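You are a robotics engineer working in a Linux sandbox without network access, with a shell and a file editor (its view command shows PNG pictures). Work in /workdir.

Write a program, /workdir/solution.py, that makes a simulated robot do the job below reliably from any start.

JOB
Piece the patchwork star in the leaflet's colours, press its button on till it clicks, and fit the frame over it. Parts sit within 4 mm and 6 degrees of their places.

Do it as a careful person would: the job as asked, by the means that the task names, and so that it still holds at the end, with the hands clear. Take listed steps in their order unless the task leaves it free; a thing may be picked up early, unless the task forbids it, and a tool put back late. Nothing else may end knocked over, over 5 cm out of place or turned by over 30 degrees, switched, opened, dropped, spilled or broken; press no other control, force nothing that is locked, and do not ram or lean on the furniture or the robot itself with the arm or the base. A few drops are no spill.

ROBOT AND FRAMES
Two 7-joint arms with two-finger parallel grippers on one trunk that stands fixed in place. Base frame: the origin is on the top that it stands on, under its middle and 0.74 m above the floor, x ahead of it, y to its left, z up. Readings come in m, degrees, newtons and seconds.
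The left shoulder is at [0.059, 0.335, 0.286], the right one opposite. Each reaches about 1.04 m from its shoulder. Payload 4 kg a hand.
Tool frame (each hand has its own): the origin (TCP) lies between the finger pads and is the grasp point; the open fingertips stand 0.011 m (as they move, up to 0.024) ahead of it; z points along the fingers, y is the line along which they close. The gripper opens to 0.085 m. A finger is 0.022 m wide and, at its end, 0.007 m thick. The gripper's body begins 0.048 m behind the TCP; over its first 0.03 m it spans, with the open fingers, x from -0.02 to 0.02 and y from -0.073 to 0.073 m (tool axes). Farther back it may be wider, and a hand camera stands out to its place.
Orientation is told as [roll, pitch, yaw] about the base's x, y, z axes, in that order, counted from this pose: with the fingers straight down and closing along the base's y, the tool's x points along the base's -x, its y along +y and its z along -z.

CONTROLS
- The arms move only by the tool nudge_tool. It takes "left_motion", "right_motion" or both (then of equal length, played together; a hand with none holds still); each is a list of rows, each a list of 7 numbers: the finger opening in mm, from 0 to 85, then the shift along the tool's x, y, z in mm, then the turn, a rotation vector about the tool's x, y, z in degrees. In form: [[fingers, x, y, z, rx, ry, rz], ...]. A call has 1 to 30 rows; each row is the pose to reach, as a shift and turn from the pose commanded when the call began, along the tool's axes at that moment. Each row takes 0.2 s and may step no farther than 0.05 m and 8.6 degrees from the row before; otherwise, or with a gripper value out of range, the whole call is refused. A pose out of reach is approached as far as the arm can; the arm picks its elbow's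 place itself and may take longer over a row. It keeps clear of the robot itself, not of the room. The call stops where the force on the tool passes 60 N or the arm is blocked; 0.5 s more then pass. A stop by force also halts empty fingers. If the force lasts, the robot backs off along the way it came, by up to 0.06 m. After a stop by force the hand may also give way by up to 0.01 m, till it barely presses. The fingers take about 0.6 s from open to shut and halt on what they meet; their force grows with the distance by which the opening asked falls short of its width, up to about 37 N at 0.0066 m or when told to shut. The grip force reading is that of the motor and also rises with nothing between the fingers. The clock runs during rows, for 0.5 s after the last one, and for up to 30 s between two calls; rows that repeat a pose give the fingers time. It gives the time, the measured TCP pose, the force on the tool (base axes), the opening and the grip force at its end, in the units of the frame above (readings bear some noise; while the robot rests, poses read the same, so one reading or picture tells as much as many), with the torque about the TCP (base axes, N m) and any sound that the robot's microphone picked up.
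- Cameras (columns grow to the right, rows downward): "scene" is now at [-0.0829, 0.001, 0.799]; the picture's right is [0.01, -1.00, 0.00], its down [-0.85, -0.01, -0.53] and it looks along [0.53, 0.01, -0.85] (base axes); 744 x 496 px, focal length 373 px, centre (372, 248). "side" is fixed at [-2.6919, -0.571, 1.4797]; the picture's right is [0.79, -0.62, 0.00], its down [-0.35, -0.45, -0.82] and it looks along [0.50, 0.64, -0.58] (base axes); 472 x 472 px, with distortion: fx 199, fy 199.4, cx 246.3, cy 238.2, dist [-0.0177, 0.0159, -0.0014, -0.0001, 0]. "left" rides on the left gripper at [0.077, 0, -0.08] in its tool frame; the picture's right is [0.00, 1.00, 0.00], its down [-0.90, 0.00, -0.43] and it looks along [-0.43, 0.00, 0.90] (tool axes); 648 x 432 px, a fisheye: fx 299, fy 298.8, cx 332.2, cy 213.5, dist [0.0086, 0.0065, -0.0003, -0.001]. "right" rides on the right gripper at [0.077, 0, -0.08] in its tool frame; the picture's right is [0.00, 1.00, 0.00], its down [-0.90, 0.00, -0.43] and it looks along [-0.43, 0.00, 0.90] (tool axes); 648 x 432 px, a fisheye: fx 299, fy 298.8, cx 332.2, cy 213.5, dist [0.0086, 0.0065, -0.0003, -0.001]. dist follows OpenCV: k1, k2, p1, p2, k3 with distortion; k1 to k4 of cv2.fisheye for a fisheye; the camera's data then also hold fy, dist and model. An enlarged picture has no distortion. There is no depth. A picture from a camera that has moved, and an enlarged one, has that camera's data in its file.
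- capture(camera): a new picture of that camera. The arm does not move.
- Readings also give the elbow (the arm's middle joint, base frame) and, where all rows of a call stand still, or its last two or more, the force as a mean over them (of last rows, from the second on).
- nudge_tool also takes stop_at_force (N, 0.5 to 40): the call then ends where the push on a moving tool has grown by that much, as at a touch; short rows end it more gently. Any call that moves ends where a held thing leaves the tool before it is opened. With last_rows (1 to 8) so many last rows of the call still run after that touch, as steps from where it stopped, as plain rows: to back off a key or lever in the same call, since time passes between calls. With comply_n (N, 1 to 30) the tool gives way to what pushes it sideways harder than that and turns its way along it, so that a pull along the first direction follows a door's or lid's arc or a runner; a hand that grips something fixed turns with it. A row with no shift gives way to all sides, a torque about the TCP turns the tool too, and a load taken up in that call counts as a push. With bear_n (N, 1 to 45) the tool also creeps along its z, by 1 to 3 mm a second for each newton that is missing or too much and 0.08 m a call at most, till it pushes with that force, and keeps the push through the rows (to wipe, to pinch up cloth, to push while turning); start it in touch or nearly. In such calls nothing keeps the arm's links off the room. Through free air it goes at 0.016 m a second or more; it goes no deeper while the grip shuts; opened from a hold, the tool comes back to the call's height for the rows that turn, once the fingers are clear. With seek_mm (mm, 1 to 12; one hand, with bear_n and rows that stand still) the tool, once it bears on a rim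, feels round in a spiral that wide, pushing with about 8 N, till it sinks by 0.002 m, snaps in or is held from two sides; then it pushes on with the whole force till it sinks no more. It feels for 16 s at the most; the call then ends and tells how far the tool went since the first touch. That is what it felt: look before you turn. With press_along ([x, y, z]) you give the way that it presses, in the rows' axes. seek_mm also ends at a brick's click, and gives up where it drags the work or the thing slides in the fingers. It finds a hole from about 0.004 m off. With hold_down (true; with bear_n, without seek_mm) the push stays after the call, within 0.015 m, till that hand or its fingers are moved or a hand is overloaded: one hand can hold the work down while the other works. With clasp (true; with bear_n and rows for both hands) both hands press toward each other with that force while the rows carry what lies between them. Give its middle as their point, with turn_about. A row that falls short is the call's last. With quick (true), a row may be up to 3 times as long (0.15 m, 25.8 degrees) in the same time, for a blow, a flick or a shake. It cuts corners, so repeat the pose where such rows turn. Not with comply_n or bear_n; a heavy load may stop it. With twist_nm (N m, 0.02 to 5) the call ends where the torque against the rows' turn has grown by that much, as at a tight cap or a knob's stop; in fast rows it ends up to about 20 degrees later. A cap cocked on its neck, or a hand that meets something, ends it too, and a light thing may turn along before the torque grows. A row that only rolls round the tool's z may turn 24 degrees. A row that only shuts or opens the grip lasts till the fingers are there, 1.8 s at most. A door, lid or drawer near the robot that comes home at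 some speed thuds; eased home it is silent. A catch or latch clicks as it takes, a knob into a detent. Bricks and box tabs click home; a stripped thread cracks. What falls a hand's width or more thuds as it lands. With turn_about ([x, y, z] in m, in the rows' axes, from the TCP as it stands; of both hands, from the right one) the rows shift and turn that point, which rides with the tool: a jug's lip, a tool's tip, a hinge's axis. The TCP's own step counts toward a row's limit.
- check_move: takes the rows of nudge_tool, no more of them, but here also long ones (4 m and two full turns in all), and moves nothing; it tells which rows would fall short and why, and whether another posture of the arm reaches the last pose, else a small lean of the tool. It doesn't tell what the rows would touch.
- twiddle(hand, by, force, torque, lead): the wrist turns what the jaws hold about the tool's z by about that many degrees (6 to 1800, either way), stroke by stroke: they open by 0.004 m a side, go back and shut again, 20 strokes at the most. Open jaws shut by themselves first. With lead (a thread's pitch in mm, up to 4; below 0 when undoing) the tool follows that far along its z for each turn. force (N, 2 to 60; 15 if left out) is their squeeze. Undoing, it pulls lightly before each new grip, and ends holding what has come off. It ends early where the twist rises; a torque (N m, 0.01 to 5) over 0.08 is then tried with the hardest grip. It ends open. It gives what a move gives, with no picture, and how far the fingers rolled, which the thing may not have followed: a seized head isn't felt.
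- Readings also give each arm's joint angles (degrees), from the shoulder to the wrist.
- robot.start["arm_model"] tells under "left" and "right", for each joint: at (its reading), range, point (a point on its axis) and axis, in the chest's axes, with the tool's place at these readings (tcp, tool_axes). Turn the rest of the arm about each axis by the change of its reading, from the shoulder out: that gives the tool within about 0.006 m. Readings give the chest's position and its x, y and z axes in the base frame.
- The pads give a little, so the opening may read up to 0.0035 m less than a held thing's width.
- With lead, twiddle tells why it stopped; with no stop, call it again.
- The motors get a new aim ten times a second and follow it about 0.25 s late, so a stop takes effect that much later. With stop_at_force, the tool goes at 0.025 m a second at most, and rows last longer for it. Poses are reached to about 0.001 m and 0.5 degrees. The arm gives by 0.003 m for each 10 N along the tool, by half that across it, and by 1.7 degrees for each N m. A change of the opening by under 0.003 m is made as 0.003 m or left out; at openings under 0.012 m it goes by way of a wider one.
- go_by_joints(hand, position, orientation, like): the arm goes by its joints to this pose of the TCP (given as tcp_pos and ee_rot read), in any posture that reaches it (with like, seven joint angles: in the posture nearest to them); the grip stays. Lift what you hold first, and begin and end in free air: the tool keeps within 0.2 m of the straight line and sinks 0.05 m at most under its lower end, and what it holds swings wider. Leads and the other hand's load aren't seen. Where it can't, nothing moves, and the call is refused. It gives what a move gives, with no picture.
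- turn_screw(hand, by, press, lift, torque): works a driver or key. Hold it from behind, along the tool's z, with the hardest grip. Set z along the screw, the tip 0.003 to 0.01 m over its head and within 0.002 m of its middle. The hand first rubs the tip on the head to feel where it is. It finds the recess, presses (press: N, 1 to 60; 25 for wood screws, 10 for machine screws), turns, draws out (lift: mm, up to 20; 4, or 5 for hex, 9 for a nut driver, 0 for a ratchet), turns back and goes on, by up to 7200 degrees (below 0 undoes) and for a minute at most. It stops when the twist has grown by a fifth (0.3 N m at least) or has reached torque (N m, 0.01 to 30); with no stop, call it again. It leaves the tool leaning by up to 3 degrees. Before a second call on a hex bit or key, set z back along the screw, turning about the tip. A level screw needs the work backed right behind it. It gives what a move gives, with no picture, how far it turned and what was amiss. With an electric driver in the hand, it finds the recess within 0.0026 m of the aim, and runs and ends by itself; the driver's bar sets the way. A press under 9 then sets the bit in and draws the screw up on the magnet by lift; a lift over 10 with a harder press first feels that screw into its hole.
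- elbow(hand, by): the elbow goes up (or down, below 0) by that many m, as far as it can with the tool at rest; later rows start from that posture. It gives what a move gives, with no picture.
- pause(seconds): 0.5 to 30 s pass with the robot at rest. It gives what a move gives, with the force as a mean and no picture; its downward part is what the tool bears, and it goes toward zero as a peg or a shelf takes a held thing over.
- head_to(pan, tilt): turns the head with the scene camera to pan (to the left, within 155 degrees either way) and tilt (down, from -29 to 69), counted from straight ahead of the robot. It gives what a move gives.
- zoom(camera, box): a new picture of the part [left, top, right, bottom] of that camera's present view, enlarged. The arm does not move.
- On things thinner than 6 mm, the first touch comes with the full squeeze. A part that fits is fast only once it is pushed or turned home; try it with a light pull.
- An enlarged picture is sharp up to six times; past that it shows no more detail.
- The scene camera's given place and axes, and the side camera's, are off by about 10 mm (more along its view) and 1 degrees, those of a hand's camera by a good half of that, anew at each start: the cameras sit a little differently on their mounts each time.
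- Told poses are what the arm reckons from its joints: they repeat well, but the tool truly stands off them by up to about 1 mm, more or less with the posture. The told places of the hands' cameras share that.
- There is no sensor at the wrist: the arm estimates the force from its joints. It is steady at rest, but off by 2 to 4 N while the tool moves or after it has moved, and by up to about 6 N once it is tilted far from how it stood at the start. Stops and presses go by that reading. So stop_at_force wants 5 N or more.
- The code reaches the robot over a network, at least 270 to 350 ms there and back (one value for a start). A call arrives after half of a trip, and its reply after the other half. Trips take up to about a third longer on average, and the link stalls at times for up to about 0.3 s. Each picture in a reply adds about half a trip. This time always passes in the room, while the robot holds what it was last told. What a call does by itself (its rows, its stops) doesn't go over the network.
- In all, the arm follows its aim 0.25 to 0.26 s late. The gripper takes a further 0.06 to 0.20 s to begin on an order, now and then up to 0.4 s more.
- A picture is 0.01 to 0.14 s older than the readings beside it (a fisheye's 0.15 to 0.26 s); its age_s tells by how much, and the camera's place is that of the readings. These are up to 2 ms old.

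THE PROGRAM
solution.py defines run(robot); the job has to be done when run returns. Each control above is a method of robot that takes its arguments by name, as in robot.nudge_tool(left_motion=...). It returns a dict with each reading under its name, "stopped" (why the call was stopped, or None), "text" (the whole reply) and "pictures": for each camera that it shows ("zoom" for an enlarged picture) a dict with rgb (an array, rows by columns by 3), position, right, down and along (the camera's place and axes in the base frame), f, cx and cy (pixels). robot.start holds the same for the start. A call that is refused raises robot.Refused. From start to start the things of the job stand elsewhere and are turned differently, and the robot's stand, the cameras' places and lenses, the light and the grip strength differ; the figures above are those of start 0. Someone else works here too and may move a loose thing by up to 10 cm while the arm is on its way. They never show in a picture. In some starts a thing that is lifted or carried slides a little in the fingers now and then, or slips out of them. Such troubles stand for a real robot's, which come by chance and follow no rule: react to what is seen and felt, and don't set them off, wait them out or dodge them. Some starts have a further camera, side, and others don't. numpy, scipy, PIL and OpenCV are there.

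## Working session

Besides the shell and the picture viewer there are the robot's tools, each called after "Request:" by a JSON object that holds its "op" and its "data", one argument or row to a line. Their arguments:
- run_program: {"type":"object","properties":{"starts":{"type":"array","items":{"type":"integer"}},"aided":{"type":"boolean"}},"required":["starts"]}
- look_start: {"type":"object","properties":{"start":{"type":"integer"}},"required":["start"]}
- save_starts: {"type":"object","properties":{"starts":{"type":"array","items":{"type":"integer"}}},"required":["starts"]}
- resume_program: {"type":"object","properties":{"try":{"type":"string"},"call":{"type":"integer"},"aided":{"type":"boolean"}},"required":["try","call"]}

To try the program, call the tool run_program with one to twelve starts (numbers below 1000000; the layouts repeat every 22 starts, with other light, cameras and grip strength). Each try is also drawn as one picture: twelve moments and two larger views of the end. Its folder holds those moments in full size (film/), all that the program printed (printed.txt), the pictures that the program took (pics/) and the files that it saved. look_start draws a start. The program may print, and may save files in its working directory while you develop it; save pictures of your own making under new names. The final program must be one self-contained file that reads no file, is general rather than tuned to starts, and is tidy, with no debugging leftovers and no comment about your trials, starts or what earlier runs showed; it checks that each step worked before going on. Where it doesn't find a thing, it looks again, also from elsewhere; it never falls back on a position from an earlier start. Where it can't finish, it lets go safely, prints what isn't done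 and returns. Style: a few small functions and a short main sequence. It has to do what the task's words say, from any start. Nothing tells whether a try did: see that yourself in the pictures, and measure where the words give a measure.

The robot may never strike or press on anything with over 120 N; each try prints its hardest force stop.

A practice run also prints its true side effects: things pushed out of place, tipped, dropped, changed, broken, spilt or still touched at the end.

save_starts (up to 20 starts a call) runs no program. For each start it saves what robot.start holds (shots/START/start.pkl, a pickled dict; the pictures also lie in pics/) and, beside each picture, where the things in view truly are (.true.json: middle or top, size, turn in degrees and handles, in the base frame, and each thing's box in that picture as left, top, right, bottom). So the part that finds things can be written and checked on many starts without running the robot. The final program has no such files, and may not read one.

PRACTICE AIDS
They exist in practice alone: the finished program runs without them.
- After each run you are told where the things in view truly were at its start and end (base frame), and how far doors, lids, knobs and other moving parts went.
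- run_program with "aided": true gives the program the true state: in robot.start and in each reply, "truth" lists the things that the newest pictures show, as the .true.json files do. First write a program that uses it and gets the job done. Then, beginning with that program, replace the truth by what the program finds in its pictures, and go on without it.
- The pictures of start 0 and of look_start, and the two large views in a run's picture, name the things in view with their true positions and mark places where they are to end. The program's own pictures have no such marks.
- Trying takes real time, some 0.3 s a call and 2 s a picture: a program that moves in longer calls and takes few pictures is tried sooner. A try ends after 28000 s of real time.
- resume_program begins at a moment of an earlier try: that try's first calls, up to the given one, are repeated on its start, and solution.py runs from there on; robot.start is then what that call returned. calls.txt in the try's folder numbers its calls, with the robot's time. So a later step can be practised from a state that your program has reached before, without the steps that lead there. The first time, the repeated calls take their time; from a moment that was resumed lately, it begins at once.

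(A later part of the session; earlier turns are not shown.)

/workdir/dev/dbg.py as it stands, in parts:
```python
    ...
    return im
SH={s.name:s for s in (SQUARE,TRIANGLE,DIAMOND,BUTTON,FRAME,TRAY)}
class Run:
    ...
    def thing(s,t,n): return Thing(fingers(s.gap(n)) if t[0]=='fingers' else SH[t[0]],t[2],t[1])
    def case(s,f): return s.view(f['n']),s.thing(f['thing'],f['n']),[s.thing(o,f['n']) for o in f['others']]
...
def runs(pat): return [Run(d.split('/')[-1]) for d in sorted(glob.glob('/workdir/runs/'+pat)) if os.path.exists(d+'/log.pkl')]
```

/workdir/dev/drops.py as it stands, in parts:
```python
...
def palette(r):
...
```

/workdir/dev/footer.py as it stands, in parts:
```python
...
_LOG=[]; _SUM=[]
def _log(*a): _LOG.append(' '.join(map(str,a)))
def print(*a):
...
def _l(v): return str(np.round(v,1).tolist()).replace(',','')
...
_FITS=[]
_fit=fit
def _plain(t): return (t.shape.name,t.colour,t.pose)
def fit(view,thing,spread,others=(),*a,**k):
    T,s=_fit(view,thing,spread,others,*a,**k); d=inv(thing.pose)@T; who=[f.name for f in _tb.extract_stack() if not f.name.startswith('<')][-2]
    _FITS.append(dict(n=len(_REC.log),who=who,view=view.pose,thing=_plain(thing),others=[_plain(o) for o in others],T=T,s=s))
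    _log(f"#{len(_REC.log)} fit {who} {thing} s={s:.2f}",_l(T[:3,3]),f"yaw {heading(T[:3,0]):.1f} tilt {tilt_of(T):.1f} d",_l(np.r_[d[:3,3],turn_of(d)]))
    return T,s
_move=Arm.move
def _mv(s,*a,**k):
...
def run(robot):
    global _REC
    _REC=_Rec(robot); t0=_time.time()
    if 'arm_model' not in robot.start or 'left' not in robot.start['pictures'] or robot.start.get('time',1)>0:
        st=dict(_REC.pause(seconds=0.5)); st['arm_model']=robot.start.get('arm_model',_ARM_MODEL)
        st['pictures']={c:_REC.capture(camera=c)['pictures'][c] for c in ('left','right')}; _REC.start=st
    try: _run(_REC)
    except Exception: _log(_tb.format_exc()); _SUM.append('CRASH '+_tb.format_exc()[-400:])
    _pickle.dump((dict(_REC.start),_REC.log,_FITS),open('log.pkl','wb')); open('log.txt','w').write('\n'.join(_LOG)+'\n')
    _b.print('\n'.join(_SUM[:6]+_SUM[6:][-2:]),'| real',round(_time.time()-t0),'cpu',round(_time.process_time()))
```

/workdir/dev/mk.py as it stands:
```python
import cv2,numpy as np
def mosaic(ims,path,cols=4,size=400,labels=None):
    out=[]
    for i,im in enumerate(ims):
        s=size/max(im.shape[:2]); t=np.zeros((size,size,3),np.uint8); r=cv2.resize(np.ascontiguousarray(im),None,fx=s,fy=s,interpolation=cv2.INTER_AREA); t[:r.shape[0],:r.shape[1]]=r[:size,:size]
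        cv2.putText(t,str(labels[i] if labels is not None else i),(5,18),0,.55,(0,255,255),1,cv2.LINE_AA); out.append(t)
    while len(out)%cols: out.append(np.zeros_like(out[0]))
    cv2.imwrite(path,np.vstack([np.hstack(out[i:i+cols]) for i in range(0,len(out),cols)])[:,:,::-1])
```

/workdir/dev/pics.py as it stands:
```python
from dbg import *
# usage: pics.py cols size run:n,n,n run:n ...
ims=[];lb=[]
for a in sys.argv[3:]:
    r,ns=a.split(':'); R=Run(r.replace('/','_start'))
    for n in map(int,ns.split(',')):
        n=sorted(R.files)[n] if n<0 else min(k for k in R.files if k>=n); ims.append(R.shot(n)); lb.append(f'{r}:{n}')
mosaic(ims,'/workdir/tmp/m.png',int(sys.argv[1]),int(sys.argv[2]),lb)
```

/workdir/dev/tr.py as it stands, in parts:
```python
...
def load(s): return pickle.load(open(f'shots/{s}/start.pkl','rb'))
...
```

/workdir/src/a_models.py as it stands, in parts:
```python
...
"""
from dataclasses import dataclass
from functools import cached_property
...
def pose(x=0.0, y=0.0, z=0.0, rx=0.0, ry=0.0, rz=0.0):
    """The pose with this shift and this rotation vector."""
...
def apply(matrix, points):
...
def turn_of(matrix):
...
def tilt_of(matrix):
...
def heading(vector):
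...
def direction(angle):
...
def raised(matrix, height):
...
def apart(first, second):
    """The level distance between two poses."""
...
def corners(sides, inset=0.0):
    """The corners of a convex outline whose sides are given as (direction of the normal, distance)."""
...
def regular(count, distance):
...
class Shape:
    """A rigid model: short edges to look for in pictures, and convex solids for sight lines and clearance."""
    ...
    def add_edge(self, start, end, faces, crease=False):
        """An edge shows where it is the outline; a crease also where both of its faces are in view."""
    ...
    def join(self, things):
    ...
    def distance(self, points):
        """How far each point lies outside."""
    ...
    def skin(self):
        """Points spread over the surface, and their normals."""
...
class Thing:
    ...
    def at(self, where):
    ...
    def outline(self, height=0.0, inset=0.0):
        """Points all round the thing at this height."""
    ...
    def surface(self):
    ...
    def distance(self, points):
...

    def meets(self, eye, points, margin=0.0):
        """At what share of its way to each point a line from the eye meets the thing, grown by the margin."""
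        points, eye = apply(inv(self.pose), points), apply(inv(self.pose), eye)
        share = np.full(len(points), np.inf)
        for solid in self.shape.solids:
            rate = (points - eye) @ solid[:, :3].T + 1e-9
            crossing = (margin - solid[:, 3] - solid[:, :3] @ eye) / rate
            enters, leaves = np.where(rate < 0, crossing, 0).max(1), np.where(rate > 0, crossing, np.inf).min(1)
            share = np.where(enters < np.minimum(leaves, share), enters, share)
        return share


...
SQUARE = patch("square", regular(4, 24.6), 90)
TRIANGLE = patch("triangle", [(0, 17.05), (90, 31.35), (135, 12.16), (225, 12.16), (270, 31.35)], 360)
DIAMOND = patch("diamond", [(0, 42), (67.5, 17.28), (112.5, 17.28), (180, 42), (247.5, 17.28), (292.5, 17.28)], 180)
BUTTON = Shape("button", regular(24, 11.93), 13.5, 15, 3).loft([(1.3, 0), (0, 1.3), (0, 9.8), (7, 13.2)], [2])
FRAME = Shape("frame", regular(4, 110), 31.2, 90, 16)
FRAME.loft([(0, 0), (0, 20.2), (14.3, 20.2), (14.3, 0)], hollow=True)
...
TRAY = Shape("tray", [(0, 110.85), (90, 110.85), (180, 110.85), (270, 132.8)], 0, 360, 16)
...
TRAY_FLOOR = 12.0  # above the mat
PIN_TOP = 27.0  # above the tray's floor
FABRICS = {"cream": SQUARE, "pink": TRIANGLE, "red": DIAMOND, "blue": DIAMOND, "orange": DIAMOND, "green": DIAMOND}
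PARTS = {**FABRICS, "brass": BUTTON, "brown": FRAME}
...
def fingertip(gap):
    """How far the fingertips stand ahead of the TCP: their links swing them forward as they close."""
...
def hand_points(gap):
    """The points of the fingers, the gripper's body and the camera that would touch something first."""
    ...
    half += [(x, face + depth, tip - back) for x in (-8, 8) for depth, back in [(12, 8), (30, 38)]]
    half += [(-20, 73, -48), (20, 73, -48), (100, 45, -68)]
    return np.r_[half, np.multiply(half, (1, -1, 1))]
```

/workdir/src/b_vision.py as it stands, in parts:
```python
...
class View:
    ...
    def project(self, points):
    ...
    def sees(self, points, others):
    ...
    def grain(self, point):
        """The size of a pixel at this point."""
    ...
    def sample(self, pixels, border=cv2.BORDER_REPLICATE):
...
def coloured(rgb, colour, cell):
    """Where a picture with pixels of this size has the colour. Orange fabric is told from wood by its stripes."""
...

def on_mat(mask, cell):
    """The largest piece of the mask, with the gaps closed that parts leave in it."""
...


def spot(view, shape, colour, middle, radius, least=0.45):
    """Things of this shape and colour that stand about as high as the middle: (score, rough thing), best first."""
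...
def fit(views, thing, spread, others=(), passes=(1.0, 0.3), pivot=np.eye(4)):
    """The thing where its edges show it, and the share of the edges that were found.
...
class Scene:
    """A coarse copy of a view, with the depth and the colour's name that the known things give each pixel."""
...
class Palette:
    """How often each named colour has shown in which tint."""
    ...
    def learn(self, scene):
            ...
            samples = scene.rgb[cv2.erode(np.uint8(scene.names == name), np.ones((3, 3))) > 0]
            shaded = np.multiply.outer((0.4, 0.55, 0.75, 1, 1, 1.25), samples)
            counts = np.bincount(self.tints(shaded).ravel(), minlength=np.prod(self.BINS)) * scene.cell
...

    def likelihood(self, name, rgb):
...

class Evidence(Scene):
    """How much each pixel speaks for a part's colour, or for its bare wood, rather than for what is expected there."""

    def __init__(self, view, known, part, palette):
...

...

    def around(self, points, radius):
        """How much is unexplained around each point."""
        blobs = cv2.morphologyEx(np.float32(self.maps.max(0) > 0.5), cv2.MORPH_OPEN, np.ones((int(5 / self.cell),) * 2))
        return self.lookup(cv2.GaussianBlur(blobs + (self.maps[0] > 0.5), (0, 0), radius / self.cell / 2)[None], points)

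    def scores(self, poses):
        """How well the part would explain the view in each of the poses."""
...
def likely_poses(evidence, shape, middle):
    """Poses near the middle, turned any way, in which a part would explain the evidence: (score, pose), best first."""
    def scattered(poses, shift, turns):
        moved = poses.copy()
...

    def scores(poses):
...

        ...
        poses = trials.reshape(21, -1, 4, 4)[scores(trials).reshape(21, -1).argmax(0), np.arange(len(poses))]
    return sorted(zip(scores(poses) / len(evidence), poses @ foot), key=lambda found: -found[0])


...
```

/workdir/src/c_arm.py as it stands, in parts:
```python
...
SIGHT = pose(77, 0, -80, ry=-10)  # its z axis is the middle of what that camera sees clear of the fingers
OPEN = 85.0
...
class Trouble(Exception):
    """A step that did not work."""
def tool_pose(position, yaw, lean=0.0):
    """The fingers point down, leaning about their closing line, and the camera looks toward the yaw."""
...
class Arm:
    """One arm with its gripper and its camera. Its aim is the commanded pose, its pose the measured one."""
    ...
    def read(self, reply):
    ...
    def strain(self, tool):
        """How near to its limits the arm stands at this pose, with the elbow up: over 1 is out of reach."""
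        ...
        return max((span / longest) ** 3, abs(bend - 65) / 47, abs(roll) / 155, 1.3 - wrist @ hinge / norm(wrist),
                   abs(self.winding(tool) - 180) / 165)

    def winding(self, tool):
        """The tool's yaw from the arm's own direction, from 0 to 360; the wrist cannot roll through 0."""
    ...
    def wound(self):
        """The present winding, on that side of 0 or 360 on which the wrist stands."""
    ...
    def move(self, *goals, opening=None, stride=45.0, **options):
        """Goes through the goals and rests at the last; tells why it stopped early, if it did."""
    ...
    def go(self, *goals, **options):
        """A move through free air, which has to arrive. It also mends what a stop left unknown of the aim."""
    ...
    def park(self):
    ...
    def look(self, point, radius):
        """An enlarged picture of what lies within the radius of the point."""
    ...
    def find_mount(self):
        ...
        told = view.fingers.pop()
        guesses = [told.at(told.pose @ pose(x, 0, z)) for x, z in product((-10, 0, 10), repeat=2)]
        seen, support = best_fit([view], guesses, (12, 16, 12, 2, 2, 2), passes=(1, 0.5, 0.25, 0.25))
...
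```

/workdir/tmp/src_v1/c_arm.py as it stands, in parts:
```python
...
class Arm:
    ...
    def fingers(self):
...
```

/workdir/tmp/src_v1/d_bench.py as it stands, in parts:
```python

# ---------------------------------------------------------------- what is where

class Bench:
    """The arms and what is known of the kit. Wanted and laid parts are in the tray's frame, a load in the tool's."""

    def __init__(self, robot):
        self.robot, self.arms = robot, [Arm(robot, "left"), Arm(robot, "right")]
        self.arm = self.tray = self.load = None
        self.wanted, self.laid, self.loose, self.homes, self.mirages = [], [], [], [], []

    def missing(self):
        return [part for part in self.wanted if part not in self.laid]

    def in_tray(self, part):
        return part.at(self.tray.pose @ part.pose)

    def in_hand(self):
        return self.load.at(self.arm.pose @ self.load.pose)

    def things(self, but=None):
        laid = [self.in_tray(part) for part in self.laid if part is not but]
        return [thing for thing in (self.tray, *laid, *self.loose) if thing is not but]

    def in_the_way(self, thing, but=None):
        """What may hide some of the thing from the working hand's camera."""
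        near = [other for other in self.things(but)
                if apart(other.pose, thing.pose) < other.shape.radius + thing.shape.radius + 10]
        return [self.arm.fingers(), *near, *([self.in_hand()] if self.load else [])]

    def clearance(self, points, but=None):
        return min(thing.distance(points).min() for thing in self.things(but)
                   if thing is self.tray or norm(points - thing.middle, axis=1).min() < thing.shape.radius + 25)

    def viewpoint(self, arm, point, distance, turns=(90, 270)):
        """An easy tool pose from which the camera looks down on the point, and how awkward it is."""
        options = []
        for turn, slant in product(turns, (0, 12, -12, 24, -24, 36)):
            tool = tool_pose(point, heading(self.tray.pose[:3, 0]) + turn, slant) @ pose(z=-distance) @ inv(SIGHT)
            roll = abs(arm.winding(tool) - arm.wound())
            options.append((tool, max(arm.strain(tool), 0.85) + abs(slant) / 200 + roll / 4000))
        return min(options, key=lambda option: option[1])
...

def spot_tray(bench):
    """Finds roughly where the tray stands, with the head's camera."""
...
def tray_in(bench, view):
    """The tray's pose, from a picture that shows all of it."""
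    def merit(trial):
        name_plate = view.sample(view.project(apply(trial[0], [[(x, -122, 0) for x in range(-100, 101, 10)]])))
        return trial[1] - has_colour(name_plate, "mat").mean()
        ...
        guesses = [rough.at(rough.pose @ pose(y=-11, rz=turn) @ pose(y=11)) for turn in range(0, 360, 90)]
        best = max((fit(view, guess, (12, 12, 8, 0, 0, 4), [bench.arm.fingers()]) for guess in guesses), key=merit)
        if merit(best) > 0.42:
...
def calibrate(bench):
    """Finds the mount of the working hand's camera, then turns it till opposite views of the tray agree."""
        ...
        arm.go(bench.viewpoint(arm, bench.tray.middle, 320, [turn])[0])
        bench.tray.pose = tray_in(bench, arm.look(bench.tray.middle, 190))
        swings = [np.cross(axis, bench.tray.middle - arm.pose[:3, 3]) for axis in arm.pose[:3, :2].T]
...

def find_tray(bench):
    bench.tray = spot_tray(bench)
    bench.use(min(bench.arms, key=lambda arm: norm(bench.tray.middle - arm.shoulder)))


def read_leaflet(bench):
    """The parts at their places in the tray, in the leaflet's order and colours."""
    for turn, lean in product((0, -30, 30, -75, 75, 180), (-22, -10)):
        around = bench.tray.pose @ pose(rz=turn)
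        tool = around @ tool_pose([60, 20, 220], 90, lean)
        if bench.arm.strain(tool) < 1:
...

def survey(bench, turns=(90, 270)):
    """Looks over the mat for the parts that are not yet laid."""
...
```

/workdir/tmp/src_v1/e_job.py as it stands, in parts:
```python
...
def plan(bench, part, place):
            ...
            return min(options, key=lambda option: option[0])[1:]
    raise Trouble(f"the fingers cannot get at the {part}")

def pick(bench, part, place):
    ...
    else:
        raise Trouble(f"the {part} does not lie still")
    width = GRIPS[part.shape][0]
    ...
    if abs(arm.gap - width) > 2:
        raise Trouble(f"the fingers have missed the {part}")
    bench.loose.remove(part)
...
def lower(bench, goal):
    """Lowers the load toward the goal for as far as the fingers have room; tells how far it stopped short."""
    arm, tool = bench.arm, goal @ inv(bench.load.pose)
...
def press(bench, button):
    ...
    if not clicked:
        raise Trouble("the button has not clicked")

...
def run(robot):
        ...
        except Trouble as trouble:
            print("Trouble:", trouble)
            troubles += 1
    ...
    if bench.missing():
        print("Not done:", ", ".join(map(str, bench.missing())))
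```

```bash
cd /workdir && sed -i 's/for x, z in product((-10, 0, 10), repeat=2)\]/for x, z in product((-10, 0, 10), range(-18, 19, 9))]/' src/c_arm.py && python3 - <<'EOF'
p='/workdir/src/d_bench.py'; s=open(p).read()
head='''

# ---------------------------------------------------------------- what is where

class Bench:
    """The arms and what is known of the kit. Wanted and laid parts are in the tray's frame, a load in the tool's."""

    def __init__(self, robot):
        self.robot, self.arms, self.palette = robot, [Arm(robot, "left"), Arm(robot, "right")], Palette()
        self.arm = self.tray = self.load = None
        self.wanted, self.laid, self.loose = [], [], []
        self.homes = []  # where the parts lay at first
        self.doubts = []  # where a look from afar has been misleading

    @property
    def mat(self):
        return self.tray.middle[2] - TRAY_FLOOR

    def missing(self):
        return [part for part in self.wanted if part not in self.laid]

    def in_tray(self, part):
        return part.at(self.tray.pose @ part.pose)

    def in_hand(self):
        return self.load.at(self.arm.pose @ self.load.pose)

    def things(self, but=None):
        laid = [self.in_tray(part) for part in self.laid if part is not but]
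        return [thing for thing in (self.tray, *laid, *self.loose) if thing is not but]

    def near(self, point, reach, but=None):
        return [thing for thing in self.things(but) if norm(thing.middle - point) < thing.shape.radius + reach]

    def clearance(self, points, but=None):
        middle = np.mean(points, axis=0)
        near = self.near(middle, norm(points - middle, axis=1).max() + 70, but)
        return min((thing.distance(points).min() for thing in near), default=np.inf)

    def doubt(self, point):
        return sum(norm(point[:2] - other[:2]) < 20 for other in self.doubts)

    def viewpoint(self, arm, point, distance, turns=(90, 270)):
        """An easy tool pose from which the camera looks down on the point, and how awkward it is."""
        options = []
        for turn, slant in product(turns, (0, 12, -12, 24, -24, 36)):
            tool = tool_pose(point, heading(self.tray.pose[:3, 0]) + turn, slant) @ pose(z=-distance) @ inv(SIGHT)
            roll = abs(arm.winding(tool) - arm.wound())
            options.append((tool, max(arm.strain(tool), 0.85) + abs(slant) / 200 + roll / 4000))
        return min(options, key=lambda option: option[1])

    def use(self, arm):
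        """Gives the work to this arm; the other one gets out of its way."""
        if arm is not self.arm:
            self.arms[arm is self.arms[0]].park()
            self.arm = arm
            arm.go(self.viewpoint(arm, self.tray.middle, 340, range(0, 360, 45))[0], opening=OPEN)
        if not arm.calibrated:
            calibrate(self)

    def overlook(self, point, distance):
        """Brings a camera over the point and tells its arm: the working one, unless the other reaches much better."""
        self.use(min(self.arms, key=lambda arm: self.viewpoint(arm, point, distance)[1] - 0.15 * (arm is self.arm)))
        self.arm.go(self.viewpoint(self.arm, point, distance)[0], opening=OPEN)
        return self.arm


'''
mid=s[s.index('def spot_tray'):s.index('def survey')]
mid=mid.replace("apply(trial[0], [[","apply(trial[0].pose, [[").replace("fit(view, guess, (12, 12, 8, 0, 0, 4), [bench.arm.fingers()])","fit([view], guess, (12, 12, 8, 0, 0, 4))")
mid=mid.replace("The tray's pose, from a picture","The tray, from a picture").replace("bench.tray.pose = tray_in(","bench.tray = tray_in(")
mid=mid.replace('''def find_tray(bench):
    bench.tray = spot_tray(bench)
    bench.use(min(bench.arms, key=lambda arm: norm(bench.tray.middle - arm.shoulder)))
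''','''def find_tray(bench):
    """Measures the tray from above. Where it was known, what is laid in it helps, as some of it may be covered."""
    if not bench.wanted:
        bench.tray = spot_tray(bench)
        return bench.use(min(bench.arms, key=lambda arm: norm(bench.tray.middle - arm.shoulder)))
    view = bench.overlook(bench.tray.middle, 340).look(bench.tray.middle, 250)
    whole = Thing(Shape("whole").join([bench.tray.at(pose()), *bench.laid]), bench.tray.pose)
    whole, support = fit([view], whole, (10, 10, 0, 0, 0, 4))
    bench.tray = bench.tray.at(whole.pose) if support > 0.42 else tray_in(bench, view)
''')
tail='''def examine(bench, part):
    """Looks from three sides for a part that lies about here, turned any way. Gives it as it lies, or None."""
    def merit(trial):
        return trial[1] + 4 * np.mean([seen.scores(trial[0].pose[None]) for seen in evidence])

    radius, views = part.shape.radius, []
    arm = bench.overlook(part.middle, 200 + 1.3 * radius)
    for tool in [pose(*arm.aim[:2, :2] @ shift) @ arm.aim for shift in ((30, 90), (30, -90), (-60, 0))]:
        arm.move(tool)
        views.append(arm.look(part.middle, radius + 55))
    known = bench.near(part.middle, radius + 100, part)
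    evidence = [Evidence(view, known, part, bench.palette) for view in views]
    grid = np.mgrid[-60:61:4, -60:61:4, 6:60:4].reshape(3, -1).T + [*part.middle[:2], bench.mat]
    middle = grid[sum(np.sqrt(seen.around(grid)) for seen in evidence).argmax()]
    found, support = best = max((fit(views, part.at(guess), (4, 4, 4, *[320 / radius] * 3), known, (1, 0.5, 0.25))
                                 for guess in likely_poses(evidence, part.shape, middle)[:12]), key=merit)
    if support < 0.44 or merit(best) < max(0.65, support + 0.1):
        bench.doubts.append(part.middle)
        return None
    for level in bench.mat + np.cumsum([0, TRAY_FLOOR, DIAMOND.height]):
        if np.abs(found.outline()[:, 2] - level).max() < 5.5 and tilt_of(found.pose) < 15:
            return part.at(pose(*found.middle[:2], level, rz=heading(found.pose[:3, 0])))
    return found


def hunt(bench, colour, views):
    """Searches for a part that does not lie flat on the mat, where the views show something unexplained."""
    part, known = Thing(PARTS[colour], bench.tray.pose, colour), bench.things()
    grid = apply(bench.tray.pose, np.mgrid[-500:501:5, -270:181:5, 10:11].reshape(3, -1).T)
    signs = np.max([Evidence(view, known, part, bench.palette).around(grid) for view in views], axis=0)
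    for point in bench.doubts:
        signs[norm((grid - point)[:, :2], axis=1) < 30] *= 0.6
    for _ in range(3):
        lead = grid[signs.argmax()]
        found = examine(bench, part.at(pose(*lead[:2], bench.tray.middle[2])))
        if found:
            return found
        signs[norm(grid - lead, axis=1) < 50] = 0
    raise Trouble(f"a {part} is not to be seen")


def survey(bench):
    """Looks over the mat for the parts that are not yet laid."""
    needed, views, leads, bench.loose = [part.colour for part in bench.missing()], [], [], []
    for point in apply(bench.tray.pose, [(along, -40, -TRAY_FLOOR) for along in (290, 0, -290)]):
        views.append(bench.overlook(point, 400).look(point, 250))
        leads += [lead for colour in set(needed) for lead in spot(views[-1], PARTS[colour], colour, point, 270)]
    for _, part in sorted(leads, key=lambda lead: -lead[0]):
        if part.colour in needed and not bench.doubt(part.middle) and bench.clearance(part.outline(6, 5)) > 0:
            needed.remove(part.colour)
            bench.loose.append(part)
    for view in views:
        bench.palette.learn(Scene(view, bench.things(), bench.tray.middle))
    bench.homes = bench.homes or [part.middle for part in bench.loose]
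    for colour in needed:
        bench.loose.append(hunt(bench, colour, views))


def level_fit(view, guesses, others):
    """The best fit, at their height, of these guesses for an upright part; None unless its edges and colour show."""
    spread = (6, 6, 0, 0, 0, 0 if guesses[0].shape is BUTTON else 6)
    trials = sorted((fit([view], guess, spread, others) for guess in guesses), key=lambda trial: -trial[1])
    return next((part for part, support in trials if support > 0.45 and colour_share(view, part, others) > 0.6), None)


def measure(bench, part):
    """Measures a loose part from the hand that hovers over it, or from more sides if it does not lie as expected."""
    reach = part.shape.radius + 35
    view, others = bench.arm.look(part.middle, reach), bench.near(part.middle, reach + 20, part)
    rough = [guess for _, guess in spot(view, part.shape, part.colour, part.pose[:3, 3], reach, 0.3)[:1]]
    found = level_fit(view, [part, *rough], others)
    if found:
        bench.palette.learn(Scene(view, [found, *others], found.middle))
    found = found or examine(bench, part)
    if not found:
        raise Trouble(f"the {part} is not where it should be")
    part.pose = found.pose


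def measure_load(bench):
    """Measures how an upright load sits in the fingers, where it may have slid."""
    arm, part = bench.arm, bench.in_hand()
    view = arm.look(part.middle, part.shape.radius + 15)
    pivot = inv(bench.load.pose) @ pose(z=fingertip(arm.gap) - 4)
    slid, support = fit([view], part, (8, 1.5, 5, 1, 10, 1.5), (), (1, 0.5, 0.3), pivot)
    firm, firm_support = fit([view], part, (4, 1, 0.3, 0, 0, 1), pivot=pivot)
    found = firm if firm_support > support - 0.12 else slid
    if support < 0.45 or colour_share(view, found, ()) < 0.6:
        raise Trouble(f"the {part} sits badly in the fingers")
    bench.load.pose = inv(arm.pose) @ found.pose


def measure_tray(bench):
    """Measures the tray again from close by, as it is loose."""
    others = [*bench.near(bench.tray.middle, 130, bench.tray), *([bench.in_hand()] if bench.load else [])]
    found, support = fit([bench.arm.look(bench.tray.middle, 150)], bench.tray, (4, 4, 0, 0, 0, 2), others)
    if support < 0.4:
        raise Trouble("the tray has moved")
    bench.tray = found


def check_patches(bench):
    """Looks whether the laid patches still sit in their places; one that does not counts as loose again."""
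    view = bench.overlook(bench.tray.middle, 260).look(bench.tray.middle, 140)
    bench.tray = fit([view], bench.tray, (4, 4, 0, 0, 0, 2), bench.things(bench.tray))[0]
    for place in [part for part in bench.laid if part.colour in FABRICS]:
        there, others = bench.in_tray(place), bench.near(bench.tray.middle, 130, place)
        if view.sees(there.outline(place.shape.height + 1, 4), others).mean() > 0.75:
            found = level_fit(view, [there], others)
            if not found or not found.sits_at(there.pose):
                bench.laid.remove(place)
                bench.loose.append(found or there)
'''
open(p,'w').write(head+mid+tail)

p='/workdir/src/b_vision.py'; s=open(p).read()
s=s.replace('''def on_mat(''','''def colour_share(view, thing, others):
    """How much of what the view shows of the thing's top has its colour."""
    points = thing.surface()[thing.shape.skin[1][:, 2] > 0.8] + [0, 0, 0.5]
    x, y = np.int32(view.project(points[view.sees(points, others)])).T
    return coloured(view.rgb, thing.colour, view.grain(thing.middle))[y, x].sum() / max(len(x), 1)


def on_mat(''')
s=s.replace('''    def around(self, points, radius):
        """How much is unexplained around each point."""''','''    def around(self, points):
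        """How much is unexplained around each point."""''').replace("(0, 0), radius / self.cell / 2)[None], points)","(0, 0), 0.3 * self.shape.radius / self.cell)[None], points)")
s=s.replace("in which a part would explain the evidence: (score, pose), best first.","in which a part would explain the evidence, the best first.")
s=s.replace("    return sorted(zip(scores(poses) / len(evidence), poses @ foot), key=lambda found: -found[0])","    return poses[np.argsort(-scores(poses))] @ foot")
open(p,'w').write(s)
EOF
cat > dev/t6.py <<'EOF'
from dbg import *
from collections import defaultdict
D=defaultdict(list)
for r in runs('015*'):
    for n in sorted({f['n'] for f in r.fits if f['who'] in('measure','measure_load','misfit')}):
        f=max((f for f in r.fits if f['n']==n),key=lambda f:f['s']); v,t,o=r.case(f)
        D[f['who'],t.colour].append((round(colour_share(v,t.at(f['T']),o),2),round(f['s'],2),f"{r.name[9:]}:{n}"))
for k in sorted(D): print(k,len(D[k]),'med',np.median([x[0] for x in D[k]]),' '.join('%.2f/%.2f@%s'%x for x in sorted(D[k])[:4] if x[0]<.8))
EOF
./py t6.py
```

```text
('measure', 'blue') 18 med 1.0 
('measure', 'brass') 9 med 0.98 0.31/0.27@7:280
('measure', 'brown') 15 med 0.98 
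('measure', 'cream') 48 med 0.9 0.00/0.30@7:33 0.62/0.82@14:33 0.64/0.81@14:73 0.65/0.75@14:46
('measure', 'green') 16 med 1.0 
('measure', 'orange') 17 med 1.0 
('measure', 'pink') 45 med 0.99 0.52/0.63@14:125 0.77/0.64@7:139
('measure', 'red') 18 med 1.0 
('measure_load', 'blue') 17 med 0.46 0.31/0.82@14:156 0.35/0.76@7:222 0.35/0.80@9:194 0.36/0.81@14:208
('measure_load', 'brass') 7 med 0.56 0.44/0.77@10:271 0.51/0.81@12:279 0.53/0.74@11:233 0.56/0.78@14:247
('measure_load', 'brown') 11 med 1.0 
('measure_load', 'cream') 44 med 0.695 0.14/0.45@0:25 0.35/0.77@9:25 0.37/0.77@14:25 0.37/0.77@14:78
('measure_load', 'green') 16 med 0.375 0.17/0.83@9:220 0.22/0.84@9:168 0.27/0.83@11:220 0.29/0.83@7:248
('measure_load', 'orange') 17 med 0.91 0.54/0.82@9:207
('measure_load', 'pink') 41 med 0.7 0.20/0.70@9:90 0.21/0.68@7:118 0.28/0.64@13:90 0.28/0.66@4:90
('measure_load', 'red') 18 med 0.75 0.53/0.81@9:129 0.60/0.85@12:129 0.62/0.85@14:195 0.63/0.85@11:181
('misfit', 'blue') 16 med 0.95 0.78/0.81@9:200
('misfit', 'brass') 7 med 0.95 
('misfit', 'brown') 4 med 1.0 
('misfit', 'cream') 44 med 0.9 0.27/0.46@0:31 0.63/0.74@14:84 0.65/0.71@14:71 0.65/0.77@14:44
('misfit', 'green') 16 med 0.995 
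('misfit', 'orange') 16 med 1.0 
('misfit', 'pink') 40 med 0.95 0.58/0.70@14:97 0.62/0.58@7:137 0.62/0.68@14:110 0.73/0.38@4:122
('misfit', 'red') 17 med 1.0 
```

```bash
cd /workdir && python3 - <<'EOF'
p='/workdir/src/b_vision.py'; s=open(p).read()
s=s[:s.index('def colour_share')]+s[s.index('def on_mat('):]
s=s.replace('''

class Evidence(Scene):''','''
    def share(self, view, thing, others=()):
        """How much of what the view shows of an upright thing's top looks more like it than like the tray or mat."""
        points = thing.surface()[thing.shape.skin[1][:, 2] > 0.8]
        x, y = np.int32(view.project(points[view.sees(points, others)])).T
        rgb = cv2.GaussianBlur(view.rgb, (0, 0), 1 / view.grain(thing.middle))[y, x]
        likelihoods = [self.likelihood(name, rgb) for name in ("wooden", "mat", thing.colour)]
        return (np.argmax(likelihoods, axis=0) == 2).sum() / max(len(x), 1)


class Evidence(Scene):''')
open(p,'w').write(s)
p='/workdir/src/d_bench.py'; s=open(p).read()
s=s.replace("colour_share(view, part, others)","bench.palette.share(view, part, others)").replace("colour_share(view, found, ())","bench.palette.share(view, found)")
s=s.replace("level_fit(view,","level_fit(bench, view,")
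open(p,'w').write(s)
EOF
cat > dev/t6.py <<'EOF'
from dbg import *
from collections import defaultdict
D=defaultdict(list)
for r in runs('015*'):
    ms=[f for f in r.fits if f['who'] in('measure','measure_load','misfit')]
    if not ms: continue
    b=Bench.__new__(Bench); b.palette=Palette(); b.laid=[];b.homes=[];b.doubts=[]
    b.tray=Thing(TRAY,next(f for f in r.fits if f['who']=='measure_tray')['T'],'wooden')
    b.wanted=[Thing(PARTS[c],pose(),c) for c in ['cream','pink']*4+['red','blue','orange','green']*2+['brass','brown']]
    sv=[n for n in sorted(r.files) if n<ms[0]['n'] and not any(f['n']==n for f in r.fits)][-3:]
    class A:
        def look(s,*a):
            v=r.view(sv.pop(0)); return v
    b.overlook=lambda *a:A()
    try: survey(b)
    except Exception as e: print(r.name,'survey failed',len(b.loose),e); continue
    for n in sorted({f['n'] for f in ms}):
        f=max((f for f in r.fits if f['n']==n),key=lambda f:f['s']); v,t,o=r.case(f); v.fingers=o[:1]; t=t.at(f['T'])
        D[f['who'],t.colour].append((round(b.palette.share(v,t,o),2),round(f['s'],2),f"{r.name[9:]}:{n}"))
        if f['who']!='measure_load' and f['s']>.5: b.palette.learn(Scene(v,[t,*o[1:]],t.middle))
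for k in sorted(D): print(k,len(D[k]),'med',np.median([x[0] for x in D[k]]),' '.join('%.2f/%.2f@%s'%x for x in sorted(D[k])[:4] if x[0]<.85))
EOF
time ./py t6.py
```

```text
('measure', 'blue') 18 med 1.0 
('measure', 'brass') 9 med 0.96 0.00/0.27@7:280
('measure', 'brown') 15 med 0.78 0.67/0.62@6:246 0.71/0.56@14:261 0.73/0.41@9:270 0.76/0.40@9:258
('measure', 'cream') 48 med 1.0 0.01/0.30@7:33 0.06/0.72@6:20 0.74/0.81@8:20 0.80/0.77@4:20
('measure', 'green') 16 med 1.0 
('measure', 'orange') 17 med 1.0 
('measure', 'pink') 45 med 1.0 
('measure', 'red') 18 med 1.0 
('measure_load', 'blue') 17 med 1.0 
('measure_load', 'brass') 7 med 0.91 
('measure_load', 'brown') 11 med 0.96 0.72/0.71@14:266
('measure_load', 'cream') 44 med 0.985 0.43/0.45@0:25
('measure_load', 'green') 16 med 0.99 
('measure_load', 'orange') 17 med 0.99 
('measure_load', 'pink') 41 med 1.0 
('measure_load', 'red') 18 med 1.0 
('misfit', 'blue') 16 med 1.0 
('misfit', 'brass') 7 med 0.96 
('misfit', 'brown') 4 med 0.97 
('misfit', 'cream') 44 med 0.99 0.39/0.46@0:31
('misfit', 'green') 16 med 1.0 
('misfit', 'orange') 16 med 1.0 
('misfit', 'pink') 40 med 1.0 0.70/0.58@7:137 0.77/0.38@4:122
('misfit', 'red') 17 med 1.0 
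real	4m56.344s
user	4m46.276s
sys	0m3.615s
```

```bash
cd /workdir && sed -i 's/(0.4, 0.55, 0.75, 1, 1, 1.25)/(0.4, 0.55, 0.75, 1, 1, 1.25, 1.6)/' src/b_vision.py && python3 - <<'EOF'
p='/workdir/src/a_models.py'; s=open(p).read()
s=s.replace('''    def meets(self, eye''','''    def alike(self):
        """The poses in which the thing would look the same."""
        return [self.pose @ pose(rz=turn) for turn in range(0, 360, max(self.shape.symmetry, 45))]

    def misfit(self, place):
        """How far its farthest corner lies off the place."""
        return min(norm(self.outline() - self.at(goal).outline(), axis=1).max() for goal in place.alike())

    def meets(self, eye''')
s=s.replace("(100, 45, -68)]","(100, 45, -68), (-45, 45, -160)]")
s=s.replace('''FRAME = Shape("frame"''','''for bore in zip(corners(regular(6, 3)), np.roll(corners(regular(6, 3)), 1, axis=0)):
    BUTTON.add_edge(*np.c_[bore, [0, 0]], [[0, 0, -1]] * 2, crease=True)
FRAME = Shape("frame"''')
s=s.replace('''FABRICS = {''','''TOLERANCE = 3.5  # how far a corner of a laid patch may lie off its place
FABRICS = {''')
open(p,'w').write(s)
p='/workdir/src/d_bench.py'; s=open(p).read()
s=s.replace("not found.sits_at(there.pose)","found.misfit(there) > TOLERANCE")
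open(p,'w').write(s)
p='/workdir/src/c_arm.py'; s=open(p).read()
s=s.replace("abs(self.winding(tool) - 180) / 165)","abs(self.winding(tool) - 180) / 165, abs(tool[:3, 2] @ hinge) / 0.62)")
open(p,'w').write(s)
EOF
cat > src/e_plan.py <<'EOF'


# ---------------------------------------------------------------- planning

# shape: its width between the pads, and poses at its middle whose y axis is a closing line
SIDES = {SQUARE: (49.2, [pose(z=10, rz=turn) for turn in range(0, 360, 90)]),
         TRIANGLE: (34.3, [pose(z=10, rz=turn) for turn in (90, 270)]),
         DIAMOND: (34.5, [pose(z=10, rz=turn) for turn in (22.5, 157.5, 202.5, 337.5)]),
         BUTTON: (23.9, [pose(z=5.5, rz=turn) for turn in range(0, 360, 30)]),
         FRAME: (27.6, [pose(rz=turn) @ pose(0, 96.2, 25, rz=flip) for turn in range(0, 360, 90) for flip in (0, 180)])}
DEPTHS = {BUTTON: (3, 0.5), FRAME: (3.5,)}  # how far the fingertips may pass that middle, where not as on a patch


@dataclass
class Grip:
    arm: Arm
    tool: np.ndarray  # in the part's frame
    width: float
    opening: float
    cost: float


def over(bench, tool):
    """The tool pose raised so far that the hand and its load pass over everything on the mat."""
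    lowest = apply(tool, hand_points(40))[:, 2].min() - 12
    if bench.load:
        lowest = bench.load.at(tool @ bench.load.pose).surface()[:, 2].min()
    tops = [thing.surface()[:, 2].max() for thing in bench.things(bench.tray)]
    return raised(tool, max([*tops, bench.tray.middle[2] + PIN_TOP]) + 11 - lowest)


def backed(tool, distance):
    """The tool pose drawn back as steeply upward as the pads allow."""
    way = np.array([0, 0, 1]) - tool[2, 1] * tool[:3, 1]
    return pose(*distance * way / norm(way)) @ tool


def has_room(bench, tool, gaps, but=None):
    """Whether the hand keeps off the mat, the things on it and what stands behind it."""
    hand = apply(tool, np.vstack([hand_points(gap) for gap in gaps]))
    _, behind, above = apply(inv(bench.tray.pose), hand).T
    return above.min() > 1 - TRAY_FLOOR and (behind - above).max() < 185 and bench.clearance(hand, but) > 0.7


def headroom(bench, tool, width, but=None):
    """How far above the tool pose the fingers first have room to open."""
    lifts = np.arange(0.5, 14, 0.5)
    return next((lift for lift in lifts if has_room(bench, raised(tool, lift), (width, width + 8), but)), np.inf)


def holds_on(part):
    """Tool poses, in the part's frame, that hold it by its sides or faces from above: (pose, width, cost)."""
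    shape, upright = part.shape, tilt_of(part.pose) < 20
    lines = [(line, SIDES[shape][0], DEPTHS.get(shape, (-2, -5))) for line in SIDES[shape][1]]
    lines += [(pose(z=shape.height / 2, rx=turn), shape.height, (4, -3, -10)) for turn in (90, -90)]
    for (line, width, depths), lean in product(lines, range(-176, 180, 8)):
        ahead, aside, down = (part.pose @ line @ tool_pose([0, 0, 0], 0, lean))[2, :3]
        if down < (-0.84 if upright else -0.45) and abs(aside) < 0.72:
            for rank, depth in enumerate(depths):
                tool = line @ tool_pose([0, 0, 0], 0, lean) @ pose(z=depth - fingertip(width))
                yield tool, width, 0.3 * (rank + abs(ahead)) + max(0, -0.5 * ahead) + (180 - tilt_of(tool)) / 80


def grips_on(bench, part, but):
    """The holds on a part for which the hand has room and which an arm reaches."""
    for hold, width, cost in holds_on(part):
        tool = part.pose @ hold
        margin = next((margin for margin in (16, 6) if has_room(bench, tool, (width, width + margin), but)), None)
        for arm in bench.arms if margin else []:
            strain = max(arm.strain(tool), arm.strain(raised(tool, 50)), 0.8)
            extra = abs(arm.winding(tool) - arm.wound()) / 3000 + 0.3 * (arm is not bench.arm) + 0.15 * (margin < 16)
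            if strain < 1:
                yield Grip(arm, hold, width, width + margin, cost + strain + extra)


def free_spots(bench, part):
    """Points on the mat, among the parts' first places, with room for this part; the nearest to the tray first."""
    spots, room = [], 115 if part.shape is FRAME else max(part.shape.radius, 30) + 15
    middles = [(one + other) / 2 for one, other in combinations_with_replacement(bench.homes, 2)]
    for x, y, _ in sorted(middles, key=lambda middle: norm(middle - bench.tray.middle)):
        point = np.array([x, y, bench.mat + 6])
        if all(norm(point - other) > 50 for other in spots) and bench.clearance([point], part) > room:
            spots.append(point)
    return spots[:10]


def resting_poses(bench, part, hold, spots):
    """Poses at the spots in which a part that is held thus can be let go: upright, or tipped so as to fall upright."""
    axis = np.cross(hold[:3, 2], [0, 1e-6, -1])
    tipped = pose(0, 0, 0, *axis / norm(axis) * max(135 - tilt_of(hold), 0))
    height = bench.mat - part.at(tipped).surface()[:, 2].min()
    return [pose(*point[:2], height, rz=turn) @ tipped for point in spots for turn in range(0, 360, 45)]


def best_move(bench, part, options):
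    """The easiest of these pairs of a grip and a goal that can be carried out, or None."""
    def cost(option):
        grip, goal = option
        arm, tool = grip.arm, goal @ grip.tool
        strain = max(arm.strain(tool), arm.strain(raised(tool, 45 + min(tilt_of(goal), 45))), 0.8)
        roll = abs(arm.winding(tool) - arm.winding(part.pose @ grip.tool))
        return grip.cost + strain + roll / 1500 + apart(goal, bench.tray.pose) / 600 if strain < 1 else np.inf

    costs = np.array([cost(option) for option in options])
    for grip, goal in (options[i] for i in np.argsort(costs) if costs[i] < np.inf):
        in_tray = apart(goal, bench.tray.pose) < 100
        if in_tray or bench.clearance(part.at(goal).surface(), part) > 5:
            if headroom(bench, goal @ grip.tool, grip.width, part) < (14 if in_tray else 8):
                return grip, goal
    return None


def plan(bench, part, goals):
    """The best grip on the part with one of the goals, or else with a free spot on the mat. None if it is hemmed in."""
    grips = sorted(grips_on(bench, part, part), key=lambda grip: grip.cost)
    direct = best_move(bench, part, [(grip, goal) for grip in grips if tilt_of(grip.tool) > 145 for goal in goals])
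    spots = [] if direct else free_spots(bench, part)
    return direct or best_move(bench, part, [(grip, goal) for grip in grips[:20]
                                             for goal in resting_poses(bench, part, grip.tool, spots)])
EOF
git -C /workdir status >/dev/null 2>&1; rm -f src/e_job.py; cat > src/f_job.py <<'EOF'


# ---------------------------------------------------------------- handling

def pick(bench, part, grip):
    arm, tool = grip.arm, part.pose @ grip.tool
    arm.go(backed(tool, 20), opening=grip.opening)
    arm.go(tool, stride=4, stop_at_force=10)
    arm.move(opening=grip.width - 8)
    if abs(arm.gap - grip.width) > 2.5:
        bench.doubts.append(part.middle)
        raise Trouble(f"the fingers have missed the {part}")
    bench.loose.remove(part)
    bench.load = part.at(inv(grip.tool))


def carry(bench, goal):
    """Brings the load over the goal; higher up if it has to be righted on the way."""
    arm, width, extra = bench.arm, bench.arm.gap, min(tilt_of(bench.in_hand().pose), 45)
    ends = backed(arm.aim, 10), goal @ inv(bench.load.pose)
    stopped = arm.move(*(raised(over(bench, tool), extra) for tool in ends), stride=30)
    if arm.gap < width - 4:
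        part, bench.load = bench.load, None
        raise Trouble(f"the {part} has slipped out")
    if stopped:
        raise Trouble(stopped)


def lower(bench, goal):
    """Lowers the load toward the goal for as far as the fingers have room; tells how far it stopped short."""
    arm, tool = bench.arm, goal @ inv(bench.load.pose)
    lift = min(headroom(bench, tool, arm.gap), 15)
    arm.go(raised(over(bench, tool), -8))
    stopped = arm.move(raised(tool, lift), stride=3, stop_at_force=18)
    return arm.pose[2, 3] - tool[2, 3] - lift if stopped else 0.0


def release(bench):
    """Opens the fingers a little and lifts them clear; what they held is loose again."""
    if bench.load:
        bench.loose.append(bench.in_hand())
    arm, bench.load = bench.arm, None
    arm.move(opening=arm.gap + 8)
    clear = backed(arm.aim, 25)
    arm.move(clear, max(clear, over(bench, clear), key=lambda tool: tool[2, 3]))


def put_down(bench, goal):
    """Carries the load to the goal, lets go of it there and sees how it lies."""
    carry(bench, goal)
    if apart(goal, bench.tray.pose) < 100:
        place = inv(bench.tray.pose) @ goal
        measure_load(bench)
        if bench.load.shape is not FRAME:
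            measure_tray(bench)
        goal = bench.tray.pose @ place
    if lower(bench, goal) > 5:
        raise Trouble(f"the {bench.load} does not go down")
    release(bench)
    part = bench.loose[-1]
    part.pose = goal if tilt_of(goal) < 1 else pose(*goal[:2, 3], bench.mat)
    if part.shape is FRAME or tilt_of(goal) > 1:
        bench.overlook(part.middle, 220 + part.shape.radius)
    measure(bench, part)


def fingers_on(bench, part):
    """Brings an arm's shut fingers over the part, and tells the tool pose at which they touch its top."""
    top = apply(part.pose, [0, 0, part.shape.height])
    tools = [tool_pose(top, yaw, lean) @ pose(z=-fingertip(0)) for yaw in range(0, 360, 30) for lean in (0, 20, -20)]
    arm, tool = min(product(bench.arms, tools), key=lambda option: (
        option[0].strain(option[1]) > 0.95, option[0] is not bench.arm, tilt_of(option[1]) < 170,
        abs(option[0].winding(option[1]) - option[0].wound())))
    bench.use(arm)
    arm.go(over(bench, tool), opening=0)
    arm.go(raised(tool, 8))
    return tool


def slide(bench, part, goal):
    """Slides a part to the goal under the fingertips, and sees where it has got to."""
    start = fingers_on(bench, part)
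    end = goal @ inv(part.pose) @ start
    bench.arm.move(raised(start, -3), raised(end, -3), stride=2)
    bench.arm.go(over(bench, end))
    bench.arm.go(opening=60)
    measure(bench, part)


def unhem(bench, part):
    """Slides a part that the fingers cannot get at to where they can."""
    for distance, angle in product((10, 20, 35), range(0, 360, 30)):
        way = [part.at(pose(*share * distance * direction(angle)) @ part.pose) for share in (0.3, 0.6, 1)]
        free = all(bench.clearance(step.outline(6), part) > -0.5 for step in way)
        if free and tilt_of(part.pose) < 30 and any(grips_on(bench, way[-1], part)):
            return slide(bench, part, way[-1].pose)
    raise Trouble(f"the fingers cannot get at the {part}")


def bring(bench, part, goals):
    """Takes a loose part to one of the goals, or on its way there."""
    for look in range(4):
        move = plan(bench, part, goals)
        if not move:
            return unhem(bench, part)
        grip, goal = move
        hover = over(bench, backed(part.pose @ grip.tool, 20))
        if look and apart(hover, grip.arm.aim) < 10 and norm(turn_of(inv(hover) @ grip.arm.aim)) < 12:
            pick(bench, part, grip)
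            return put_down(bench, goal)
        bench.use(grip.arm)
        grip.arm.go(hover, opening=grip.opening)
        if tilt_of(part.pose) < 1:
            measure(bench, part)
    raise Trouble(f"the {part} does not lie still")


def press(bench, button):
    """Presses on the button, harder and harder, till it is heard to click."""
    tool = fingers_on(bench, button)
    for depth in range(6, 31, 4):
        if bench.arm.move(raised(tool, -depth), stride=2) or bench.arm.clicked:
            break
    bench.arm.go(over(bench, tool))
    if not any(arm.clicked for arm in bench.arms):
        raise Trouble("the button has not clicked")


# ---------------------------------------------------------------- the job

def install(bench, place):
    """Works on the nearest fitting part till it sits in the place."""
    nudges = 0
    for _ in range(8):
        there = bench.in_tray(place)
        part = min((part for part in bench.loose if part.colour == place.colour),
                   key=lambda part: (part.middle[2] < bench.mat + 13, apart(part.pose, there.pose)))
        strays = [other for other in bench.loose if other is not part and other.distance(there.surface()).min() < -2]
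        misfit = part.misfit(there)
        if strays:
            bring(bench, strays[0], [])
        elif misfit > (12 if place.colour in FABRICS else 7):
            bring(bench, part, there.alike())
        elif place.colour in FABRICS and misfit > (2 if nudges < 2 else TOLERANCE):
            slide(bench, part, min(there.alike(), key=lambda goal: norm(goal - part.pose)))
            measure_tray(bench)
            nudges += 1
        else:
            if place.shape is BUTTON:
                press(bench, there)
            bench.loose.remove(part)
            return bench.laid.append(place)
    raise Trouble(f"the {place} will not sit in its place")


def let_go(bench):
    """Sets down on the mat what the working hand still holds, and lifts the hand clear."""
    if bench.load:
        part, grip = bench.in_hand(), Grip(bench.arm, inv(bench.load.pose), bench.arm.gap, OPEN, 0)
        goals = resting_poses(bench, part, grip.tool, free_spots(bench, part))
        for _, goal in filter(None, [best_move(bench, part, [(grip, goal) for goal in goals])]):
            bench.doubts.append(goal[:3, 3])
            with suppress(Trouble):
                carry(bench, goal)
                lower(bench, goal)
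    if bench.wanted:
        release(bench)


def piece_together(bench):
    """Finds out where everything is, then does what is left of the job."""
    find_tray(bench)
    bench.wanted = bench.wanted or read_leaflet(bench)
    survey(bench)
    check_patches(bench)
    for _ in range(2 * len(bench.wanted)):
        for place in bench.missing()[:1]:
            install(bench, place)
            if place.colour in FABRICS and bench.missing()[0].colour not in FABRICS:
                check_patches(bench)


def run(robot):
    bench = Bench(robot)
    for _ in range(10):
        try:
            piece_together(bench)
            break
        except (Trouble, robot.Refused) as trouble:
            print("Trouble:", trouble)
            let_go(bench)
    for arm in bench.arms:
        arm.park()
    if bench.missing() or not bench.wanted:
        print("Not done:", ", ".join(map(str, bench.missing())) or "the whole job")
EOF
sed -i 's/^from dataclasses import dataclass/from contextlib import suppress\nfrom dataclasses import dataclass/' src/a_models.py
python3 - <<'EOF'
p='/workdir/dev/footer.py'; s=open(p).read()
a=s.index('def fit(view,thing'); b=s.index('_move=Arm.move')
s=s[:a]+'''def fit(views,thing,spread,others=(),*a,**k):
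    R,s=_fit(views,thing,spread,others,*a,**k); T=R.pose; d=inv(thing.pose)@T; who=[f.name for f in _tb.extract_stack() if not f.name.startswith('<') and f.name not in('best_fit','level_fit')][-2]
    _FITS.append(dict(n=len(_REC.log),who=who,view=views[-1].pose,thing=_plain(thing),others=[_plain(o) for o in [*views[-1].fingers,*others]],T=T,s=s))
    line=f"#{len(_REC.log)} fit {who} {thing} s={s:.2f} {_l(T[:3,3])} yaw {heading(T[:3,0]):.1f} tilt {tilt_of(T):.1f} d {_l(np.r_[d[:3,3],turn_of(d)])}"
    if _LOG and _LOG[-1].split(' s=')[0]==line.split(' s=')[0] and who not in('check_patches','measure_load'):
        if s>float(_LOG[-1].split(' s=')[1][:4]): _LOG[-1]=line
    else: _log(line)
    return R,s
_COUNT={}
def _trace(name):
    f=globals()[name]
    def g(bench,*a):
        _COUNT[name]=_COUNT.get(name,0)+1
        _log(f'#{len(_REC.log)} == {name}',*[x for x in a if isinstance(x,(Thing,str))][:1]); r=f(bench,*a)
        if name=='examine': _log('   ->',r and (_l(r.middle),round(tilt_of(r.pose))))
        return r
    globals()[name]=g
for _n in ('examine','hunt','slide','unhem','install','let_go'): _trace(_n)
_Bench=Bench
class Bench(_Bench):
    def __init__(s,robot):
        global _B
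        _Bench.__init__(s,robot); _B=s
'''+s[b:]
s=s.replace('''    _b.print('\\n'.join(_SUM[:6]+_SUM[6:][-2:]),''','''    _pickle.dump({k:np.float32(v) for k,v in _B.palette.counts.items()},open('palette.pkl','wb'))
    _b.print('\\n'.join(_SUM[:6]+_SUM[6:][-2:]),{k:v for k,v in _COUNT.items() if k!='install'},''')
open(p,'w').write(s)
p='/workdir/dev/dbg.py'; s=open(p).read()
s=s.replace("FRAME,TRAY)}","FRAME,TRAY)}; SH['whole']=TRAY")
open(p,'w').write(s)
EOF
./mk.sh && sed -i "s/for r in runs('015\*'):/for r in runs('015*t[468]'):/; s/for n in sorted({f\['n'\] for f in ms}):/for n in sorted({f['n'] for f in ms})[:3]:/" dev/t6.py && ./py t6.py
```

```text
1343 solution.py
('measure', 'cream') 3 med 0.74 0.03/0.72@6:20 0.74/0.81@8:20 0.80/0.77@4:20
('measure_load', 'cream') 3 med 0.94 
('misfit', 'cream') 3 med 0.99 
```

```bash
cd /workdir && ./py pics.py 4 330 015/6:14,20 015/8:14,20; cat > dev/t7.py <<'EOF'
from dbg import *
for nm in ('015_start6','015_start8'):
    r=Run(nm); f=max((f for f in r.fits if f['n']==20),key=lambda f:f['s']); v,t,o=r.case(f); t=t.at(f['T'])
    for vv in (r.view(14),v):
        for P in (t.surface()[t.shape.skin[1][:,2]>.8],t.outline(0,-15)):
            print(nm,vv.sample(vv.project(P[None])).mean((0,1)),end=' ')
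        print()
EOF
./py t7.py
```

```text
015_start6 [188.24 148.   107.44] 015_start6 [186.84 158.53 119.28] 
015_start6 [238.69 206.   153.46] 015_start6 [65.33 57.74 54.72] 
015_start8 [133.55 107.99  85.08] 015_start8 [167.79 140.68 109.55] 
015_start8 [214.16 193.17 156.08] 015_start8 [53.16 50.46 51.34] 
```

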